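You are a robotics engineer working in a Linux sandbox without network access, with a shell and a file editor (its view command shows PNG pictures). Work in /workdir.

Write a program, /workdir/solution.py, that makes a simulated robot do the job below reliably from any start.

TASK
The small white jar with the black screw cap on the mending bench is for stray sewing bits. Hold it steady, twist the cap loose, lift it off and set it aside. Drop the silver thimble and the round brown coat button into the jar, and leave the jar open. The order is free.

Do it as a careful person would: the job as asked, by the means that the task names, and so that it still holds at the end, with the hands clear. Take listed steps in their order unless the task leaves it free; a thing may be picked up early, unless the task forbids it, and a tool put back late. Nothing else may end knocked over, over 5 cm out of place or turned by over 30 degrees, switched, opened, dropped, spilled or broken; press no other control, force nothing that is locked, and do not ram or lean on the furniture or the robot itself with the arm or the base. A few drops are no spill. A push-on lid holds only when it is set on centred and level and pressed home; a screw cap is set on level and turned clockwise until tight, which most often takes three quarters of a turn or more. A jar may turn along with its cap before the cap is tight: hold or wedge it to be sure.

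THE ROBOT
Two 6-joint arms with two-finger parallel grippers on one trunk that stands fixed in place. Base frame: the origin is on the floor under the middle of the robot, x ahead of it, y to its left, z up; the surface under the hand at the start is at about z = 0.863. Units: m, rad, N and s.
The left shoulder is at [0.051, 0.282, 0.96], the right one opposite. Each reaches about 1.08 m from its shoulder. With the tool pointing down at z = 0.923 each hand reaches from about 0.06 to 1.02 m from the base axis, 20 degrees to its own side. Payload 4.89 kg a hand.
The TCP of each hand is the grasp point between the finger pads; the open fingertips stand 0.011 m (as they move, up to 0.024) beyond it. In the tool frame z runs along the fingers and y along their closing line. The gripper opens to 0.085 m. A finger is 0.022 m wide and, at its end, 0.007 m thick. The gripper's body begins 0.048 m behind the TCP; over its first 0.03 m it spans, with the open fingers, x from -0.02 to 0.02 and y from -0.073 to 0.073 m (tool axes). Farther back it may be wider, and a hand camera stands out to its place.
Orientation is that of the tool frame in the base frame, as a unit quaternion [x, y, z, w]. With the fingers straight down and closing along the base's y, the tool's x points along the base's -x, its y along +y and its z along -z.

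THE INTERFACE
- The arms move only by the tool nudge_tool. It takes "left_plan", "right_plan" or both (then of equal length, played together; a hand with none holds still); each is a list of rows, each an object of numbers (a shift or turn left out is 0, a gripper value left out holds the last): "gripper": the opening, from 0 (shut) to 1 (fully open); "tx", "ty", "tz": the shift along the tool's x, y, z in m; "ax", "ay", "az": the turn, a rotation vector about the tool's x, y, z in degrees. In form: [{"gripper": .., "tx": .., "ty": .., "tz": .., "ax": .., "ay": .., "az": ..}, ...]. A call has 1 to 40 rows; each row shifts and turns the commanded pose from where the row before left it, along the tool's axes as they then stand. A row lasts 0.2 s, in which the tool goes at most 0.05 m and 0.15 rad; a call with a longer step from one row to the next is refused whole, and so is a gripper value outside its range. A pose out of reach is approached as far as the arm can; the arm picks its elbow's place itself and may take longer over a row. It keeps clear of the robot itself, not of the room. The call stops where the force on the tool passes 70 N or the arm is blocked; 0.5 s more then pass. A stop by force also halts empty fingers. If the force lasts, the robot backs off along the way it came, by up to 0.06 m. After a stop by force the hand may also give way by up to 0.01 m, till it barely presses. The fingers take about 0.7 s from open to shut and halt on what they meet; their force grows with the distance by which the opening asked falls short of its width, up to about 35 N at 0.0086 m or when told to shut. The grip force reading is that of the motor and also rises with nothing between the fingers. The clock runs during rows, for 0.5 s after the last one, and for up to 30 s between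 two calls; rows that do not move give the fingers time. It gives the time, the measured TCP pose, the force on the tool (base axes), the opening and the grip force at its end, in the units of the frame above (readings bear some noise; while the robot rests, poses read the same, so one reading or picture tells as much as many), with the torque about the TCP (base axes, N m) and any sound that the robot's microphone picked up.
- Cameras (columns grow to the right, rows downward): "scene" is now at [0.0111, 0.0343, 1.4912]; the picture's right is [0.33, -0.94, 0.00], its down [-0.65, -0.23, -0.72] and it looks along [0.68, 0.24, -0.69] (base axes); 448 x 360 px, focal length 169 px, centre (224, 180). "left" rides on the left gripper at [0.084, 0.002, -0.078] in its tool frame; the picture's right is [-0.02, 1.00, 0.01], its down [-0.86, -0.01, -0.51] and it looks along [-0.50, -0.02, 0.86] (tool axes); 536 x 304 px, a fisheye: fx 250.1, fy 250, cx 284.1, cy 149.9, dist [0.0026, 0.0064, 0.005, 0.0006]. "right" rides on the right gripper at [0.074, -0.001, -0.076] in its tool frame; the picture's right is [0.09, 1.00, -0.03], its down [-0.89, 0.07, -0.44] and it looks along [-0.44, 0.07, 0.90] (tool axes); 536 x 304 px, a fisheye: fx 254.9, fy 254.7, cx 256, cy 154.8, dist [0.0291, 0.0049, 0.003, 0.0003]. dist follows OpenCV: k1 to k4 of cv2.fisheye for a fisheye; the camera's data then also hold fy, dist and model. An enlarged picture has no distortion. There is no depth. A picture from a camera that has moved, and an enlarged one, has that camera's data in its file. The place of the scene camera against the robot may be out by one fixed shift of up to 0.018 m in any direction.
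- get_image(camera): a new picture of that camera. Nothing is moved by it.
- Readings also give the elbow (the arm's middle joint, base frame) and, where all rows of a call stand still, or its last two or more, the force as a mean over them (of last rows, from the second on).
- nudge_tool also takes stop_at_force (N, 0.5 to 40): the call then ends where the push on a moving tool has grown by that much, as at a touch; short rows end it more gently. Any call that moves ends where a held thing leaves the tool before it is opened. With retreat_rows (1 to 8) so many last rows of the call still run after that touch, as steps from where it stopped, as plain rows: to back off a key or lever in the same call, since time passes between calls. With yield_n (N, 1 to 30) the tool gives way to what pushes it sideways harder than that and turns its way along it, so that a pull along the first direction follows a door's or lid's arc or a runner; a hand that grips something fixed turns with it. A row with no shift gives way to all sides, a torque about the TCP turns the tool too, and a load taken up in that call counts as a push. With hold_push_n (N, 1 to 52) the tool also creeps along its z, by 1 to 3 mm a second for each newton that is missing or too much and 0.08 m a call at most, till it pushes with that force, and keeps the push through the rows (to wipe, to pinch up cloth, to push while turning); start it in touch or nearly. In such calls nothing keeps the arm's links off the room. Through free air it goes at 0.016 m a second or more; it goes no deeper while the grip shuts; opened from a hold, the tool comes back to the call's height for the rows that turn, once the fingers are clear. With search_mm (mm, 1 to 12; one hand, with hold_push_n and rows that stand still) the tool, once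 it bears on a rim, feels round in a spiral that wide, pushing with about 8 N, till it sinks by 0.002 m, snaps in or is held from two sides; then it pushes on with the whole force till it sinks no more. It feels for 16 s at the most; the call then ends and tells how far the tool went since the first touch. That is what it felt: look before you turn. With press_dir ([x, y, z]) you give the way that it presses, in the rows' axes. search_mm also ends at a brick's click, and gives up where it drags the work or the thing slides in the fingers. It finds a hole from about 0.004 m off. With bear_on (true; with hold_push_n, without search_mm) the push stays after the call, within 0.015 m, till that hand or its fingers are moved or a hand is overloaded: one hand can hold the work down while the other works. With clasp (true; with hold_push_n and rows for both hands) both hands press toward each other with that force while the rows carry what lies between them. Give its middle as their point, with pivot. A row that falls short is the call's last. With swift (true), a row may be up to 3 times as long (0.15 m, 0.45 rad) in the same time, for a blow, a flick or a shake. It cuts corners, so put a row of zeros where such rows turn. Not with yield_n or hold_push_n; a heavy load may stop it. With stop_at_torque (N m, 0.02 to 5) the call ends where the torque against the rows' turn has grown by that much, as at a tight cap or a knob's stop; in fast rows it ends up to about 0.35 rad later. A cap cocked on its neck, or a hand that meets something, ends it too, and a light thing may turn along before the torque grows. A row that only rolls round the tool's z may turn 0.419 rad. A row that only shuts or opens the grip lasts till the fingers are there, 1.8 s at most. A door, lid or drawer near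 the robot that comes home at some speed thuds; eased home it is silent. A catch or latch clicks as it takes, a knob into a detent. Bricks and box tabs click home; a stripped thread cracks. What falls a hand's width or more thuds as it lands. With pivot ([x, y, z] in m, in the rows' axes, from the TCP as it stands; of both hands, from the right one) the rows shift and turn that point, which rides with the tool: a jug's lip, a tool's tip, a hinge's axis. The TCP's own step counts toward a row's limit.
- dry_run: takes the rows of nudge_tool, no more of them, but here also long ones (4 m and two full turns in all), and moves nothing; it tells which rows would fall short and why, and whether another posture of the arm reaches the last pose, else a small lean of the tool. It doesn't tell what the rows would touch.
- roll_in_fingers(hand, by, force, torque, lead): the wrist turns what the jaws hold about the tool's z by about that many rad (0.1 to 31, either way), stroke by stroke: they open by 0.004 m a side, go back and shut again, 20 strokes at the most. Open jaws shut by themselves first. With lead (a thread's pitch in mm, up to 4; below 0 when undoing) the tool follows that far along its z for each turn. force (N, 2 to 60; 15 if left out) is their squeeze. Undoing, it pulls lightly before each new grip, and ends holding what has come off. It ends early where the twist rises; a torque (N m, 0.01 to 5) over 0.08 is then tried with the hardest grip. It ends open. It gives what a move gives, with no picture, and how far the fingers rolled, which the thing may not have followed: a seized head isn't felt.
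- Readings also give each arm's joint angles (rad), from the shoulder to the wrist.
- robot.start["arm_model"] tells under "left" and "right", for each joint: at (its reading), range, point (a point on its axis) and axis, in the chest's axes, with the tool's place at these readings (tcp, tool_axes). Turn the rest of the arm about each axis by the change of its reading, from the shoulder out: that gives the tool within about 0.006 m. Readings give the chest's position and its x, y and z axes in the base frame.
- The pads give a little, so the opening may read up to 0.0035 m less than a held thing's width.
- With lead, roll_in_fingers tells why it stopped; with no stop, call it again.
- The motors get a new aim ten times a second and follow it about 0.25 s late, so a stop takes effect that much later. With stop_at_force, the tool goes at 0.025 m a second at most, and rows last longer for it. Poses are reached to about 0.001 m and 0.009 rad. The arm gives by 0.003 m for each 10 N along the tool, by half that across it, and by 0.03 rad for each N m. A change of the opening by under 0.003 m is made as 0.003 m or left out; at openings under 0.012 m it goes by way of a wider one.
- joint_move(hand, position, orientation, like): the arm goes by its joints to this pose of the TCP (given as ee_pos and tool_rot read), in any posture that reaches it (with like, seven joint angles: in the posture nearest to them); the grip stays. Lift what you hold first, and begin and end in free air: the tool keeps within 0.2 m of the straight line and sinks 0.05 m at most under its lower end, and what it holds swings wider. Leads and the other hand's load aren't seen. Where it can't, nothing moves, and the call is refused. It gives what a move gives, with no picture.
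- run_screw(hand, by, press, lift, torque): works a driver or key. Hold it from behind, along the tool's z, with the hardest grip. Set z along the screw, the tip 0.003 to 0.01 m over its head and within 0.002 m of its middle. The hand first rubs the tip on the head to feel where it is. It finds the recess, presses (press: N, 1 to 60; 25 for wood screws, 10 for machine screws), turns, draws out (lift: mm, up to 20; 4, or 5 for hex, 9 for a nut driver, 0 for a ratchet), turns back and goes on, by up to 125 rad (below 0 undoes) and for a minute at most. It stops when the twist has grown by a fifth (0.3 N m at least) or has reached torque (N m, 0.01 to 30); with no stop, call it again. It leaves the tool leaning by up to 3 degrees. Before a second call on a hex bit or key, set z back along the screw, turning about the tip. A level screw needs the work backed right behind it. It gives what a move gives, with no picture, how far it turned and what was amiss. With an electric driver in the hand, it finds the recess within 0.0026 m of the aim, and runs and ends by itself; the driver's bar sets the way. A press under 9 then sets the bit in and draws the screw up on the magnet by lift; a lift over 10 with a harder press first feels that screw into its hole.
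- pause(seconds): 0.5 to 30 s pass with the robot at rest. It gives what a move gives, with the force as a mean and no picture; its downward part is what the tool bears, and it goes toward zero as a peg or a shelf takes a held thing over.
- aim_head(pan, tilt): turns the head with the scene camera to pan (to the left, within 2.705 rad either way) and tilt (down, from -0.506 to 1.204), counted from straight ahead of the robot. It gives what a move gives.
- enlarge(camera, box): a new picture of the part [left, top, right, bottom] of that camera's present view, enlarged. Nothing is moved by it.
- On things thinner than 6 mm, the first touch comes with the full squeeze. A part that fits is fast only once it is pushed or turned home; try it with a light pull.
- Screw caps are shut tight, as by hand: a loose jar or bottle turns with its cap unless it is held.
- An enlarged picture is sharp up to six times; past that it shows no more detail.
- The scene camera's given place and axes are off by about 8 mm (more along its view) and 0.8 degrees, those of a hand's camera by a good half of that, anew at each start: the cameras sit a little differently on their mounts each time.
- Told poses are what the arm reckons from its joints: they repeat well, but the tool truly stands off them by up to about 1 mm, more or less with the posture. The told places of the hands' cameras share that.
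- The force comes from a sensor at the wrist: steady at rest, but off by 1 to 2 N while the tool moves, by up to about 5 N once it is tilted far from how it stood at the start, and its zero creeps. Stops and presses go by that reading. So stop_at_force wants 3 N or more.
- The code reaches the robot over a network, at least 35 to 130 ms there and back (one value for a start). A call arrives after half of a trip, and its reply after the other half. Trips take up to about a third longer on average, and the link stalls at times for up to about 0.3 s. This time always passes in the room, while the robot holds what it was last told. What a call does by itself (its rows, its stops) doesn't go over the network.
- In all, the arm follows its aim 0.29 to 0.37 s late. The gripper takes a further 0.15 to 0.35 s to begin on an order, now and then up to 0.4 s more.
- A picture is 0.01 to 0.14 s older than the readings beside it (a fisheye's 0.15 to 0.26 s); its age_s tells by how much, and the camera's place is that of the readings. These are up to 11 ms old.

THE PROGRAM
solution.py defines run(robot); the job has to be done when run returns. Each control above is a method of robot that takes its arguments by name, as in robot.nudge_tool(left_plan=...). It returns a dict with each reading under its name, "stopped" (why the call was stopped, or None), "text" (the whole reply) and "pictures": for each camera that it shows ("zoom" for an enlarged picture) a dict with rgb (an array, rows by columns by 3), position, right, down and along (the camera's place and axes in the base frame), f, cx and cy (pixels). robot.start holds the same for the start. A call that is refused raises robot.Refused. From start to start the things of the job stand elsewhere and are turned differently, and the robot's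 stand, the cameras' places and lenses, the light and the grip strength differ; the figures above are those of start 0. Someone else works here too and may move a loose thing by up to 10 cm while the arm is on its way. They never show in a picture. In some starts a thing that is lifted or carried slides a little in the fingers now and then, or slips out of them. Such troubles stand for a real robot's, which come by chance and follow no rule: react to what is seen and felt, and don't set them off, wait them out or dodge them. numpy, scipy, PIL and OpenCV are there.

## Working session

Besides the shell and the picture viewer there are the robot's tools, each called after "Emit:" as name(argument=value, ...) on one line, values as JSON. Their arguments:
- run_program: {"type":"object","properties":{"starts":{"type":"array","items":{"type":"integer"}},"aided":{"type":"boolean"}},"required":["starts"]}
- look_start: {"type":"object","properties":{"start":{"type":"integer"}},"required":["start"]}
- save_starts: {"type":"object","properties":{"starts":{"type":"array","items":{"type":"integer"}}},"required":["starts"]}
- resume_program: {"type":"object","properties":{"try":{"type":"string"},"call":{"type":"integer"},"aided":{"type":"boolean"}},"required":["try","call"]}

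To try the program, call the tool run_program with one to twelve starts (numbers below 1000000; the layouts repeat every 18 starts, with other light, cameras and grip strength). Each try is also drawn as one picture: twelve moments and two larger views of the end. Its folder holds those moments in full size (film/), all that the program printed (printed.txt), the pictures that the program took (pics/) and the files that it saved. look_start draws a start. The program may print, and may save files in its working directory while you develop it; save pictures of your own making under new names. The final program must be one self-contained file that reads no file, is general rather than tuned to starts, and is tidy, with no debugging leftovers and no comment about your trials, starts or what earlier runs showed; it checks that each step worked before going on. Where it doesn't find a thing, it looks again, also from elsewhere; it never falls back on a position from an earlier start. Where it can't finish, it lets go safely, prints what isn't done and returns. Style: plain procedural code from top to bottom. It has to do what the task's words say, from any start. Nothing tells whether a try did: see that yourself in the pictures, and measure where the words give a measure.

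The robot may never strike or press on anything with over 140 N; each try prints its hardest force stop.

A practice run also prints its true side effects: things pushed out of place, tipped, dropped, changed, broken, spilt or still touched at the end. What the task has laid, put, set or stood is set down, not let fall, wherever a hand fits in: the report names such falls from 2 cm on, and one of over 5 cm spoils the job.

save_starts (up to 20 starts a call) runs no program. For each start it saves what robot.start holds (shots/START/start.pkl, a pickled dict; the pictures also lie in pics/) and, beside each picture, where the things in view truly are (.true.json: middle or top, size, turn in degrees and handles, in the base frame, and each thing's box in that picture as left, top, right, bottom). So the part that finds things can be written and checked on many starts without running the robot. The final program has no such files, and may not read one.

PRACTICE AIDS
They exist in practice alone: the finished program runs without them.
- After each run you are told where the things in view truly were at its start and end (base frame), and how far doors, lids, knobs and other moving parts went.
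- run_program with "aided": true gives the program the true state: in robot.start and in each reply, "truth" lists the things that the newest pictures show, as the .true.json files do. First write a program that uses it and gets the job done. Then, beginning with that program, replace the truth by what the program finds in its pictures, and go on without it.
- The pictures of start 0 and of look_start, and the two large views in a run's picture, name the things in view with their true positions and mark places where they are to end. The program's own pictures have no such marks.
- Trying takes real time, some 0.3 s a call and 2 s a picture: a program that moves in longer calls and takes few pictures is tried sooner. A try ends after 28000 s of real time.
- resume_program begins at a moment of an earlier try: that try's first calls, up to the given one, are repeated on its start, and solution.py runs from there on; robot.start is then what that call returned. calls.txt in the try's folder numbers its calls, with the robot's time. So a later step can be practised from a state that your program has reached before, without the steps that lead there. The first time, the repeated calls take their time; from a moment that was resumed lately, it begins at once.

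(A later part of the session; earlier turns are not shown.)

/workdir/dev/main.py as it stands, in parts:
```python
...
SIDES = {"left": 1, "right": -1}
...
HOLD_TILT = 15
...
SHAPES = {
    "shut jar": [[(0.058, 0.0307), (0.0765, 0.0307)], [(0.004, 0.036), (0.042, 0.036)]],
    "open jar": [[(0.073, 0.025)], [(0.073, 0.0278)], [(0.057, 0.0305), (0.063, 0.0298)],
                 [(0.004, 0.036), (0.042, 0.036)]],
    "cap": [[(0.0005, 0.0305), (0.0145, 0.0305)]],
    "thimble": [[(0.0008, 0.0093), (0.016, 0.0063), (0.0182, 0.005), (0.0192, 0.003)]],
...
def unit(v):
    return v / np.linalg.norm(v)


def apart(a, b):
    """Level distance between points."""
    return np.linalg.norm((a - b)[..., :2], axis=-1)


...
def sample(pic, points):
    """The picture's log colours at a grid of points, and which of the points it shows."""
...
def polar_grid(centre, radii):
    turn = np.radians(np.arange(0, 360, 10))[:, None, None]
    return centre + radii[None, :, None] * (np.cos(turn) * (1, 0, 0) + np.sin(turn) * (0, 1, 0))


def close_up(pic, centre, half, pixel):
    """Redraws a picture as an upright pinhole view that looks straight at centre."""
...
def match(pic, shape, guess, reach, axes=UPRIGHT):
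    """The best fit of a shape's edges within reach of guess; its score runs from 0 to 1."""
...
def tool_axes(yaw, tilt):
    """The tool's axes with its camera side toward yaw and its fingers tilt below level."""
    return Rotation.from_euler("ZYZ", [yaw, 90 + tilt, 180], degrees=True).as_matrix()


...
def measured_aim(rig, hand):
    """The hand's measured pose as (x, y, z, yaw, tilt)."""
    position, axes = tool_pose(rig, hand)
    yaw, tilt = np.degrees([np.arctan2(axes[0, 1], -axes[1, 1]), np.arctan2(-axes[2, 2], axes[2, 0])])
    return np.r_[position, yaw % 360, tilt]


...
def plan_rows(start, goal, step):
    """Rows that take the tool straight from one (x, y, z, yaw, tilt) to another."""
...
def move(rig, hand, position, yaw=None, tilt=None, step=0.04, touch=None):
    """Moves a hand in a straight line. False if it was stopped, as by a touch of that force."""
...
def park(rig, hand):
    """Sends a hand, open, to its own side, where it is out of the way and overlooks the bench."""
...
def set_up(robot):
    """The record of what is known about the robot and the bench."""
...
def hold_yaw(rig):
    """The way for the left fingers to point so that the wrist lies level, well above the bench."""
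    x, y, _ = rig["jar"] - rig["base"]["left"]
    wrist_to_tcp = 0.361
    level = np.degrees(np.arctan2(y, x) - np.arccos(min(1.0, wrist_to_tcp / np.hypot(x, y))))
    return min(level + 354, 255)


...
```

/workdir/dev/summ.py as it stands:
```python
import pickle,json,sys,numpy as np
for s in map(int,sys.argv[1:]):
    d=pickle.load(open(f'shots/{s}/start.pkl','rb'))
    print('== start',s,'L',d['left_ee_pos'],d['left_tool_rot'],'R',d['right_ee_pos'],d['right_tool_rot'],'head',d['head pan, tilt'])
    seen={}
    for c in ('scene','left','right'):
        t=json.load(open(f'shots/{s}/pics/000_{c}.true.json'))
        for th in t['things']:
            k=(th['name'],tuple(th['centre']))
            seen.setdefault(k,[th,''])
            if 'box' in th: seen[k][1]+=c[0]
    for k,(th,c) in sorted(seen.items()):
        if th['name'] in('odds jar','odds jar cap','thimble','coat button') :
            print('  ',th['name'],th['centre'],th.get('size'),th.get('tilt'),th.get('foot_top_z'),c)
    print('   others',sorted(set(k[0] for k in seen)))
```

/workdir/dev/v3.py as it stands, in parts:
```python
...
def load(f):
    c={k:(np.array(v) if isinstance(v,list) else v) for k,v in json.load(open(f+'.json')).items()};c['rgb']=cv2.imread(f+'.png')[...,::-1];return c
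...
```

View /workdir/dev/m2.png

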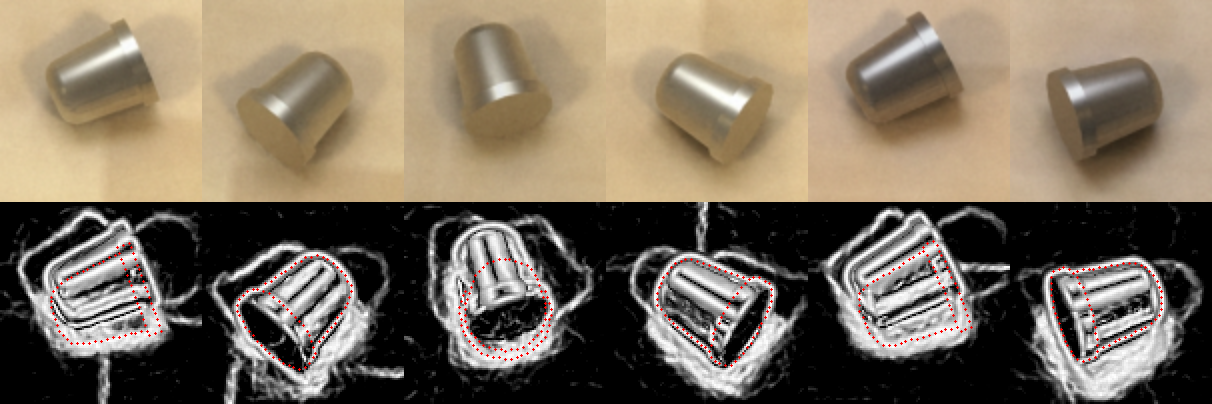

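```bash
cd /workdir && cat > dev/bench_make.py <<'EOF'
import pickle,glob,sys,numpy as np
sys.path.insert(0,'dev')
import main as M
UP=M.UP
B=[]
D=pickle.load(open('dev/D.pkl','rb'))
for i,x in enumerate(D):
    if x['n'] in('thimble','button','bobbin') and x['m']['score']>0.5: B.append((x['n'] if not (x['n']=='button' and x['white']) else 'white',x['cam'],x['pic'],x['m']['place'],0.012))
for d in ('runs/012_start0','runs/012_start3'):
    for cam,pic,place,t in pickle.load(open(d+'/lying.pkl','rb')):
        if t['tilt'] and pic is not None: B.append(('lying',cam,pic,place,0.02))
for d in sorted(glob.glob('runs/009*')+glob.glob('runs/010*')):
    n=0
    for e in pickle.load(open(d+'/keep.pkl','rb')):
        if e[0]=='inside':
            _,pic,jar,T=e
            B.append(('in_both' if n else 'in_thimble' if d.endswith('start0') else 'in_button','hand',pic,jar+UP*0.004,0.025)); n+=1
        else:
            _,(pic,name,guess,reach,axes),r,T=e
            known=[T['thimble'][0]]+[b[0] for b in T['buttons']]
            if r is None and min(M.apart(np.array(k),guess) for k in known)>0.04: B.append(('junk','any',pic,guess,0.016))
rng=np.random.default_rng(0)
import collections
c=collections.Counter(b[0] for b in B); print(c)
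lim=dict(thimble=40,button=40,white=12,bobbin=40,junk=110)
B=[b for b in B if rng.random()<lim.get(b[0],999)/c[b[0]]]
print(collections.Counter(b[0] for b in B))
pickle.dump(B,open('dev/B.pkl','wb'))
EOF
python dev/bench_make.py
cat > dev/bench.py <<'EOF'
import pickle,sys,numpy as np,cv2,time
sys.path.insert(0,'dev')
import main as M
from multiprocessing import Pool
cv2.setNumThreads(1)
UP=M.UP
B=pickle.load(open('dev/B.pkl','rb'))
o=M.outline
def outline(view,parts):
    if len(parts)==2 and len(parts[0])==192 and np.linalg.norm(parts[0].mean(0)-view['position'])>np.linalg.norm(parts[1].mean(0)-view['position']): parts=parts[::-1]
    return o(view,parts)
M.outline=outline
HULL=M.SHAPES['thimble']
TWO=[[(0.0025,0.0083),(0.0158,0.0068),(0.0183,0.0056),(0.0194,0.003)],[(0.0002,0.0093),(0.0025,0.0093)]]
def make(k,t0,t1,s2=3.0):
    def edge_maps(view):
        fine=np.array(np.gradient(cv2.GaussianBlur(view["image"], (0, 0), 1.0), axis=(0, 1)))
        soft=np.hypot(*np.gradient(cv2.GaussianBlur(view["image"], (0, 0), s2), axis=(0, 1))).max(-1)
        gy,gx=fine
        channel = np.argmax(gx ** 2 + gy ** 2, -1)[..., None]
        gx, gy = (np.take_along_axis(g, channel, -1)[..., 0] for g in (gx, gy))
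        size = np.hypot(gx, gy) + 1e-6
        ridge = size / cv2.dilate(size, np.ones((3, 3))) * np.clip((size -k*soft- t0) / t1, 0, 1) * view["shown"]
        return [ridge * cv2.pow((gx * np.cos(a) + gy * np.sin(a)) / size, 8) for a in np.arange(16, dtype=np.float32) * np.float32(np.pi / 16)]
    return edge_maps
def one(i):
    kind,cam,pic,place,reach=B[i]
    t=M.match(pic,'thimble',place,reach,M.ANY_WAY_UP)
    r=max(M.match(pic,s,t['place'],0.008)['score'] for s in('button','bobbin'))
    b=M.match(pic,'button',place,reach)
    return t['score'],t['score']-r,b['score']
for v in sys.argv[1:]:
    shape,*a=eval(v)
    M.SHAPES['thimble']=shape; M.edge_maps=make(*a)
    t0=time.time()
    with Pool(2) as p: R=np.array(p.map(one,range(len(B)),4))
    K=np.array([b[0] for b in B])
    print('==',v,round(time.time()-t0))
    lo=lambda x:np.sort(x)[:4].round(2); hi=lambda x:np.sort(x)[::-1][:4].round(2)
    for k in('thimble','lying'): print(' ',k,'low',lo(R[K==k,0]),'med %.2f'%np.median(R[K==k,0]),'margin',lo(R[K==k,1]))
    neg=np.isin(K,('junk','bobbin','button','white'))
    print('  neg high (margin>0)',hi(R[neg&(R[:,1]>0.0),0]),'all',hi(R[neg,0]))
    print('  inside thimble low',lo(R[np.isin(K,('in_both','in_thimble')),0]),'neg',hi(R[K=='in_button',0]))
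    print('  button low',lo(R[K=='button',2]),'neg',hi(R[np.isin(K,('junk','lying')),2]),'inside',lo(R[K=='in_button',2]),hi(R[K=='in_thimble',2]))
    np.save('dev/R.npy',R)
EOF
python dev/bench.py "HULL,0,0.008,0.02" "HULL,1,0.004,0.012" "TWO,1,0.004,0.012"
```

```text
Counter({'junk': 397, 'bobbin': 69, 'button': 36, 'thimble': 32, 'lying': 27, 'white': 25, 'in_button': 9, 'in_both': 9, 'in_thimble': 1})
Counter({'junk': 96, 'bobbin': 38, 'button': 36, 'thimble': 32, 'lying': 27, 'white': 10, 'in_button': 9, 'in_both': 9, 'in_thimble': 1})
== HULL,0,0.008,0.02 20
  thimble low [0.57 0.68 0.69 0.7 ] med 0.73 margin [-0.15  0.12  0.15  0.17]
  lying low [0.53 0.54 0.55 0.56] med 0.64 margin [0.06 0.08 0.09 0.09]
  neg high (margin>0) [0.8  0.78 0.77 0.74] all [0.8  0.78 0.77 0.76]
  inside thimble low [0.62 0.64 0.64 0.77] neg [0.89 0.87 0.86 0.86]
  button low [0.62 0.66 0.67 0.68] neg [0.6  0.49 0.48 0.48] inside [0.76 0.77 0.78 0.79] [0.32]
== HULL,1,0.004,0.012 21
  thimble low [0.56 0.67 0.67 0.68] med 0.72 margin [-0.09  0.21  0.22  0.27]
  lying low [0.47 0.48 0.48 0.48] med 0.58 margin [0.07 0.08 0.09 0.15]
  neg high (margin>0) [0.8  0.77 0.74 0.59] all [0.8  0.77 0.76 0.74]
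  inside thimble low [0.59 0.63 0.64 0.75] neg [0.89 0.87 0.86 0.86]
  button low [0.61 0.63 0.63 0.63] neg [0.49 0.44 0.41 0.4 ] inside [0.72 0.76 0.77 0.77] [0.28]
== TWO,1,0.004,0.012 26
  thimble low [0.56 0.62 0.63 0.64] med 0.70 margin [-0.09  0.19  0.23  0.24]
  lying low [0.37 0.42 0.44 0.44] med 0.52 margin [0.11 0.12 0.12 0.13]
  neg high (margin>0) [0.82 0.8  0.78 0.76] all [0.82 0.8  0.78 0.78]
  inside thimble low [0.57 0.62 0.63 0.72] neg [0.9  0.88 0.87 0.87]
  button low [0.61 0.63 0.63 0.63] neg [0.49 0.44 0.41 0.4 ] inside [0.72 0.76 0.77 0.77] [0.28]
```

```bash
cd /workdir && python dev/bench.py "HULL,1,0.002,0.006" "HULL,1,0.002,0.008,4.0" "HULL,0.7,0.004,0.012"; cat > dev/t5.py <<'EOF'
import pickle,sys,numpy as np,cv2
sys.path.insert(0,'dev')
import main as M
B=pickle.load(open('dev/B.pkl','rb')); R=np.load('dev/R.npy'); K=np.array([b[0] for b in B])
neg=[i for i in np.argsort(-R[:,0]) if K[i] in('junk','bobbin','button','white') and R[i,1]>0.02][:18]
low=[i for i in np.argsort(R[:,0]) if K[i]=='lying'][:9]
tiles=[]
for i in neg+low:
    v=M.close_up(B[i][2],B[i][3]+M.UP*0.008,0.033,0.0005)
    im=np.clip(np.exp(v['image'])-15,0,255).astype(np.uint8)
    cv2.putText(im,'%s %.2f %.2f'%(K[i][:3],R[i,0],R[i,1]),(2,12),0,0.42,(0,255,0),1); tiles.append(im)
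while len(tiles)%9: tiles.append(tiles[0]*0)
cv2.imwrite('dev/m2.png',np.vstack([np.hstack(tiles[i:i+9]) for i in range(0,len(tiles),9)])[...,::-1])
EOF
python dev/t5.py
```

```text
== HULL,1,0.002,0.006 20
  thimble low [0.56 0.67 0.68 0.69] med 0.73 margin [-0.11  0.19  0.2   0.25]
  lying low [0.49 0.5  0.5  0.51] med 0.60 margin [0.06 0.07 0.07 0.14]
  neg high (margin>0) [0.77 0.74 0.61 0.52] all [0.8  0.77 0.77 0.75]
  inside thimble low [0.59 0.64 0.64 0.75] neg [0.89 0.87 0.86 0.86]
  button low [0.61 0.64 0.64 0.66] neg [0.52 0.46 0.44 0.42] inside [0.74 0.77 0.78 0.78] [0.29]
== HULL,1,0.002,0.008,4.0 21
  thimble low [0.56 0.68 0.68 0.69] med 0.73 margin [-0.11  0.18  0.18  0.23]
  lying low [0.51 0.51 0.51 0.52] med 0.61 margin [0.06 0.07 0.07 0.12]
  neg high (margin>0) [0.8  0.77 0.74 0.61] all [0.8  0.77 0.77 0.76]
  inside thimble low [0.59 0.62 0.64 0.77] neg [0.89 0.87 0.86 0.86]
  button low [0.62 0.64 0.65 0.66] neg [0.52 0.45 0.44 0.43] inside [0.74 0.77 0.78 0.79] [0.31]
== HULL,0.7,0.004,0.012 21
  thimble low [0.56 0.68 0.68 0.7 ] med 0.73 margin [-0.14  0.17  0.17  0.23]
  lying low [0.49 0.51 0.51 0.52] med 0.62 margin [0.06 0.08 0.08 0.11]
  neg high (margin>0) [0.77 0.74 0.61 0.58] all [0.8  0.77 0.77 0.76]
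  inside thimble low [0.59 0.62 0.64 0.77] neg [0.89 0.87 0.86 0.86]
  button low [0.61 0.65 0.65 0.66] neg [0.54 0.45 0.45 0.45] inside [0.75 0.77 0.78 0.79] [0.31]
```

View /workdir/dev/m2.png

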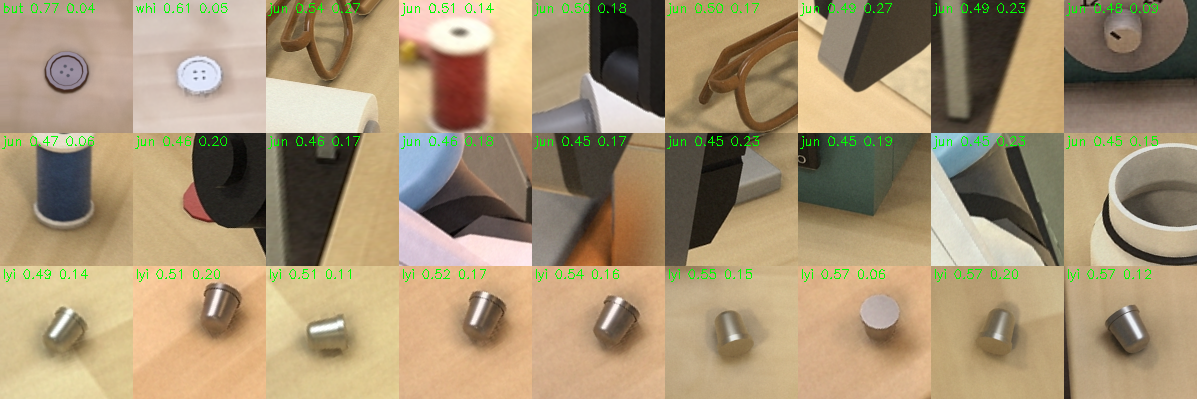

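```bash
cd /workdir && python - <<'EOF'
s=open('dev/bench.py').read()
s=s.replace("""    if len(parts)==2 and len(parts[0])==192 and np.linalg.norm(parts[0].mean(0)-view['position'])>np.linalg.norm(parts[1].mean(0)-view['position']): parts=parts[::-1]
""","""    if len(parts)==2 and len(parts[0])==192:
        return np.vstack([o(view,parts)[len(o(view,parts[:1])):],o(view,parts[::-1])[len(o(view,parts[1:])):]])
""")
s=s.replace("def make(","H2=[[(0.0003,0.009),(0.0158,0.0068),(0.0183,0.0056),(0.0194,0.003)]]\nH3=[[(0.0003,0.0087),(0.0158,0.0068),(0.0183,0.0056),(0.0194,0.003)]]\nH4=[[(0.0003,0.0091),(0.016,0.0063),(0.0185,0.0052),(0.0196,0.003)]]\nTW2=[[(0.0025,0.0083),(0.016,0.0064),(0.0185,0.0052),(0.0196,0.003)],[(0.0002,0.0092),(0.0028,0.0092)]]\nM.ANY_WAY_UP=[UP,-UP]+[M.unit(np.array([np.cos(a),np.sin(a),-0.14])) for a in np.radians(np.arange(0,360,10))]\ndef make(")
open('dev/bench.py','w').write(s)
EOF
python dev/bench.py "HULL,0.7,0.004,0.012" "H2,0.7,0.004,0.012" "H3,0.7,0.004,0.012" "H4,0.7,0.004,0.012" "TWO,0.7,0.004,0.012" "TW2,0.7,0.004,0.012" 2>&1 | grep -v -e inside
```

```text
== HULL,0.7,0.004,0.012 25
  thimble low [0.56 0.68 0.68 0.7 ] med 0.73 margin [-0.14  0.17  0.17  0.23]
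  lying low [0.5  0.52 0.54 0.55] med 0.62 margin [0.06 0.08 0.08 0.12]
  neg high (margin>0) [0.77 0.74 0.59 0.54] all [0.8  0.77 0.77 0.76]
== H2,0.7,0.004,0.012 25
  thimble low [0.5  0.68 0.69 0.69] med 0.73 margin [-0.2   0.19  0.21  0.22]
  lying low [0.55 0.55 0.55 0.56] med 0.64 margin [0.09 0.12 0.16 0.16]
  neg high (margin>0) [0.78 0.74 0.58 0.57] all [0.78 0.77 0.75 0.75]
== H3,0.7,0.004,0.012 26
  thimble low [0.55 0.69 0.72 0.72] med 0.76 margin [-0.15  0.22  0.22  0.23]
  lying low [0.54 0.57 0.57 0.59] med 0.66 margin [0.09 0.12 0.15 0.17]
  neg high (margin>0) [0.8  0.6  0.58 0.55] all [0.8  0.79 0.76 0.74]
== H4,0.7,0.004,0.012 25
  thimble low [0.52 0.66 0.68 0.68] med 0.72 margin [-0.18  0.12  0.19  0.22]
  lying low [0.52 0.54 0.56 0.57] med 0.63 margin [0.08 0.08 0.12 0.12]
  neg high (margin>0) [0.74 0.59 0.58 0.58] all [0.76 0.75 0.74 0.74]
== TWO,0.7,0.004,0.012 51
  thimble low [0.57 0.71 0.72 0.72] med 0.75 margin [-0.13  0.2   0.21  0.22]
  lying low [0.55 0.57 0.58 0.59] med 0.66 margin [0.09 0.12 0.13 0.15]
  neg high (margin>0) [0.79 0.79 0.76 0.75] all [0.81 0.8  0.79 0.79]
== TW2,0.7,0.004,0.012 51
  thimble low [0.56 0.69 0.7  0.7 ] med 0.73 margin [-0.13  0.19  0.21  0.22]
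  lying low [0.55 0.55 0.56 0.57] med 0.64 margin [0.09 0.11 0.11 0.15]
  neg high (margin>0) [0.84 0.84 0.82 0.8 ] all [0.84 0.84 0.82 0.8 ]
```

```bash
cd /workdir && cat > dev/t6.py <<'EOF'
import sys; sys.argv=sys.argv[:1]
exec(open('dev/bench.py').read())
M.SHAPES['thimble']=H3; M.edge_maps=make(0.7,0.004,0.012)
for kind,cam,pic,place,reach in B:
    if kind.startswith('in_'):
        im,_=M.sample(pic,M.polar_grid(place,np.arange(0.012,0.03,0.001)))
        floor=np.exp(np.median(im,axis=(0,1)))-15
        t=M.match(dict(pic,rgb=np.maximum(pic['rgb'],0.85*floor)),'thimble',place,0.026,M.ANY_WAY_UP)
        t2=M.match(dict(pic,rgb=np.maximum(pic['rgb'],floor)),'thimble',place,0.026,M.ANY_WAY_UP)
        b=M.match(pic,'button',place,0.026)
        print(kind,'%.2f %.2f %.2f'%(t['score'],t2['score'],b['score']))
import glob
D=pickle.load(open('dev/D.pkl','rb'))
J=[x for x in D if 'jar' in x['n']]
print(set(x['n'] for x in J),len(J))
for a in ((0,0.008,0.02),(0.7,0.004,0.012)):
    M.edge_maps=make(*a)
    R=np.array([[M.match(x['pic'],s,x['m']['place'],0.012)['score'] for s in('shut jar','open jar')] for x in J])
    print(np.sort(R[:,0])[:6].round(2),np.median(R,0).round(2),np.sort(R[:,0]-R[:,1])[:5].round(2))
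EOF
python dev/t6.py
```

```text
in_button 0.29 0.37 0.80
in_both 0.73 0.74 0.56
in_thimble 0.76 0.77 0.31
in_button 0.44 0.30 0.79
in_both 0.90 0.85 0.66
in_button 0.35 0.35 0.86
in_both 0.84 0.84 0.75
in_button 0.35 0.34 0.82
in_both 0.82 0.80 0.57
in_button 0.32 0.33 0.78
in_both 0.89 0.89 0.62
in_button 0.33 0.28 0.85
in_both 0.62 0.65 0.57
in_button 0.34 0.36 0.82
in_both 0.67 0.63 0.77
in_button 0.36 0.36 0.75
in_both 0.60 0.55 0.85
in_button 0.31 0.32 0.77
in_both 0.62 0.56 0.77
{'shut jar'} 36
[0.68 0.7  0.72 0.75 0.75 0.76] [0.82 0.48] [0.21 0.21 0.22 0.23 0.25]
[0.67 0.69 0.71 0.74 0.75 0.75] [0.82 0.44] [0.24 0.26 0.27 0.28 0.3 ]
```

```bash
cd /workdir && cp dev/main.py dev/main_v1.py && cat > dev/e6.py <<'EOF'

def run(robot):
    rig = set_up(robot)
    for h in SIDES: park(rig, h)
    def dr(hand, goals):
        way = [rig["aim"][hand], *goals]
        rows = [row for a, b in zip(way, way[1:]) for row in plan_rows(a, b, 0.2)]
        return robot.dry_run(**{hand + "_plan": rows[:40]})["text"].replace("\n", " | ")[:130]
    def txt(): return [l[:300] for l in rig["now"]["text"].split("\n") if not l.startswith(("left_", "right_", "left joints", "right joints", "chest", "head", "time"))]
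    move(rig, "right", (0.4, -0.55, 1.15))
    for q in ((0.2, 0.13), (0.24, 0.14), (0.19, 0.04), (0.2, -0.1), (0.3, 0.14), (0.7, -0.2), (0.74, -0.1), (0.6, -0.21)):
        rig["jar"] = np.array([*q, 0.855])
        y0 = hold_yaw(rig)
        for yaw in (y0, y0 - 15, y0 - 30):
            back = -tool_axes(yaw, HOLD_TILT)[:, 2]; j = rig["jar"]
            print(q, round(yaw), dr("left", [np.r_[j + back * .04 + UP * .15, yaw, 90], np.r_[j + back * .04 + UP * .11, yaw, 15], np.r_[j + back * .04 + UP * .033, yaw, 15], np.r_[j + UP * .033, yaw, 15]]))
    for q in ((0.22, 0.40), (0.2, 0.33), (0.24, 0.44)):
        p = np.array([*q, 0.863])
        print(q, [(yaw, tilt) for tilt in (90, 78, 65) for yaw in (90, 120, 150, 180, 210, 240, 270) if "every" in dr("left", [np.r_[p + UP * .13, yaw, tilt], np.r_[p + UP * .02, yaw, tilt]])])
    for g in ((0.25, 0.38, 1.0), (0.18, 0.38, 0.95), (0.25, 0.38, 1.0), (0.3, 0.3, 1.0)):
        rows = plan_rows(rig["aim"]["left"], np.r_[g, 180, 90], 0.03) + [{"tz": 0.0}] * 2
        rig["now"] = robot.nudge_tool(left_plan=rows); rig["aim"]["left"] = np.r_[g, 180, 90]
        print(g, measured_aim(rig, "left").round(4), rig["now"]["stopped"], txt())
    print(" " * 3000)
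EOF
cat dev/main.py dev/e6.py > solution.py; grep -h "sight_jar  \(left\|right\) .* 0.0\(120\|300\|450\)" runs/010*/printed.txt | sed 's/.*fit(\(.* jar\) \([0-9.]*\).*/\1 \2/' | sort | uniq -c | awk '$4<0.74'
```

```text
      1 open jar 0.73
      1 shut jar 0.15
      1 shut jar 0.72
```

Emit:
run_program(starts=[5], aided=true)

```text
start 5: the program ran to its end; ended at 24 s after 97 calls; force stops 0; side effects: none; picture: runs/013_start5/film.png
truly, at the start (base frame, m): odds jar middle [0.614, -0.111, 0.892], turned 175.0 degrees; thimble middle [0.7, -0.251, 0.866], turned 135.0 degrees; coat button middle [0.464, 0.232, 0.857], turned 142.0 degrees; odds jar cap middle [0.614, -0.111, 0.925], turned 175.0 degrees
truly, at the end (base frame, m): odds jar middle [0.614, -0.111, 0.892], turned 175.0 degrees; thimble middle [0.7, -0.251, 0.866], turned 135.0 degrees; coat button middle [0.464, 0.232, 0.857], turned 142.0 degrees; iron-on patch middle [0.76, 0.347, 0.857], turned 165.0 degrees
```

```bash
cd /workdir && grep -v "^ *$" runs/013_start5/printed.txt | cut -c1-420
```

```text
(0.2, 0.13) 255 left hand would fall short: row 18, 19, 20, 21, 22 (row 18: the arm would meet the robot's body; short by 0.003 m and 0.105 rad; n
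(0.2, 0.13) 240 every row is in reach
(0.2, 0.13) 225 every row is in reach
(0.24, 0.14) 255 left hand would fall short: row 21 (row 21: the arm would meet the robot's body; short by 0.06 m and 0.0 rad; another posture of t
(0.24, 0.14) 240 every row is in reach
(0.24, 0.14) 225 every row is in reach
(0.19, 0.04) 255 left hand would fall short: row 22 (row 22: the arm would meet the robot's body; short by 0.036 m and 0.0 rad; no clear posture re
(0.19, 0.04) 240 every row is in reach
(0.19, 0.04) 225 every row is in reach
(0.2, -0.1) 231 every row is in reach
(0.2, -0.1) 216 every row is in reach
(0.2, -0.1) 201 every row is in reach
(0.3, 0.14) 255 every row is in reach
(0.3, 0.14) 240 every row is in reach
(0.3, 0.14) 225 every row is in reach
(0.7, -0.2) 244 left hand would fall short: row 9 (row 9: joint 3 at its end (1 is at the shoulder); short by 0.009 m and 0.017 rad; another postu
(0.7, -0.2) 229 left hand would fall short: row 7, 8, 9, 10, 11, 12, 13, 14, 15, 16, 17, 18, 19 (row 7: joint 3 at its end (1 is at the shoulder);
(0.7, -0.2) 214 left hand would fall short: row 5, 6, 7, 8, 9, 10, 11, 12, 13, 14, 15, 16, 17 (row 5: joint 3 at its end (1 is at the shoulder); s
(0.74, -0.1) 252 every row is in reach
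(0.74, -0.1) 237 left hand would fall short: row 18 (row 18: joint 3 at its end (1 is at the shoulder); short by 0.002 m and 0.07 rad; another post
(0.74, -0.1) 222 left hand would fall short: row 8, 9, 10, 11, 12, 13, 14, 15, 16, 17, 18 (row 8: joint 3 at its end (1 is at the shoulder); short 
(0.6, -0.21) 240 every row is in reach
(0.6, -0.21) 225 every row is in reach
(0.6, -0.21) 210 left hand would fall short: row 10, 11, 12, 13, 14, 15, 16 (row 10: joint 3 at its end (1 is at the shoulder); short by 0.004 m an
(0.22, 0.4) [(120, 65), (150, 65), (180, 65)]
(0.2, 0.33) [(90, 65), (120, 65), (150, 65), (180, 65)]
(0.24, 0.44) [(120, 78), (150, 78), (180, 78), (120, 65), (150, 65), (180, 65), (210, 65)]
(0.25, 0.38, 1.0) [  0.2505   0.3794   0.9998 180.      90.    ] None []
(0.18, 0.38, 0.95) [  0.2373   0.3795   0.9906 180.      90.    ] None ["left hand out of reach, approached as far as the arm can: row 1 (row 1: the arm would meet the robot's body; short by 0.013 m and 0.0 rad)"]
(0.25, 0.38, 1.0) [  0.3071   0.3797   1.0408 180.      90.    ] None []
(0.3, 0.3, 1.0) [  0.3572   0.2994   1.0401 180.      90.    ] None []
```

```bash
cd /workdir && python dev/summ.py 5 10 11 13 14 16 2>/dev/null | cut -c1-260 | head -20; python - <<'EOF'
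import cv2,glob,numpy as np
a=cv2.imread('/workdir/runs/010_start0/film/10_198s.png'); b=cv2.imread('/workdir/runs/010_start0/film/05_90s.png');c=cv2.imread('/workdir/runs/010_start0/film/02_33s.png')
print(a.shape)
h,w=a.shape[:2]
f=lambda i:cv2.resize(i[int(h*.1):int(h*.65),int(w*.33):int(w*.7)],(420,500),interpolation=cv2.INTER_CUBIC)
cv2.imwrite('/workdir/dev/m1.png',np.hstack([f(a),f(b),f(c)]))
EOF
```

```text
== start 5 L [0.3799, 0.0803, 1.2245] [0.0, 1.0, 0.0, 0.0] R [0.4878, -0.276, 1.225] [0.0, 1.0, 0.0, 0.0] head [-0.099, 1.002]
   coat button [0.464, 0.232, 0.857] [0.024, 0.023, 0.003] 0 [0.856, 0.859] lr
   odds jar [0.614, -0.111, 0.892] [0.072, 0.072, 0.073] 0 [0.856, 0.929] slr
   odds jar cap [0.614, -0.111, 0.925] [0.061, 0.061, 0.015] 0 [0.917, 0.932] slr
   thimble [0.7, -0.251, 0.866] [0.019, 0.019, 0.02] 0 [0.856, 0.876] lr
   others ['coat button', 'odds jar', 'odds jar cap', 'thimble']
== start 10 L [0.5227, 0.2046, 1.1427] [-0.001, 1.0, -0.001, 0.001] R [0.5543, -0.3048, 1.1795] [0.0, 1.0, 0.0, 0.0] head [-0.066, 0.969]
   coat button [0.51, 0.066, 0.852] [0.024, 0.023, 0.003] 0 [0.85, 0.853] lr
   odds jar [0.597, -0.014, 0.887] [0.072, 0.072, 0.073] 0 [0.85, 0.923] slr
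   odds jar cap [0.597, -0.014, 0.919] [0.061, 0.061, 0.015] 0 [0.912, 0.927] slr
   thimble [0.665, -0.075, 0.86] [0.018, 0.018, 0.019] 0 [0.85, 0.87] r
   others ['coat button', 'cocktail napkin', 'empty bobbin', 'heat press clamp lever', 'iron-on patch', 'lint roller', 'odds jar', 'odds jar cap', 'sewing tape measure', 'shuttle cover', 'size tab', 'thimble', 'thread spool']
== start 11 L [0.5403, 0.1491, 1.157] [0.0, 1.0, 0.0, 0.0] R [0.4306, -0.1978, 1.2537] [-0.001, 1.0, 0.001, -0.001] head [0.086, 0.838]
   coat button [0.384, 0.023, 0.868] [0.024, 0.023, 0.003] 0 [0.867, 0.87] slr
   odds jar [0.399, -0.039, 0.903] [0.072, 0.072, 0.073] 0 [0.867, 0.94] slr
   odds jar cap [0.399, -0.039, 0.936] [0.061, 0.061, 0.015] 0 [0.928, 0.943] slr
   thimble [0.569, -0.109, 0.877] [0.019, 0.019, 0.02] 0 [0.867, 0.887] lr
   others ['bobbin winder', 'coat button', 'cocktail napkin', 'heat press clamp lever', 'iron-on patch', 'needle bar', 'odds jar', 'odds jar cap', 'presser foot lever', 'sewing machine', 'sewing machine run switch', 'shuttle cover', 'stitch count dial', 'thimb
== start 13 L [0.4587, 0.1194, 1.2177] [0.001, 1.0, 0.0, 0.0] R [0.4722, -0.3023, 1.2385] [0.0, 1.0, 0.0, 0.0] head [0.101, 0.675]
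   coat button [0.542, 0.19, 0.856] [0.024, 0.023, 0.003] 0 [0.854, 0.857] lr
(400, 640, 3)
```

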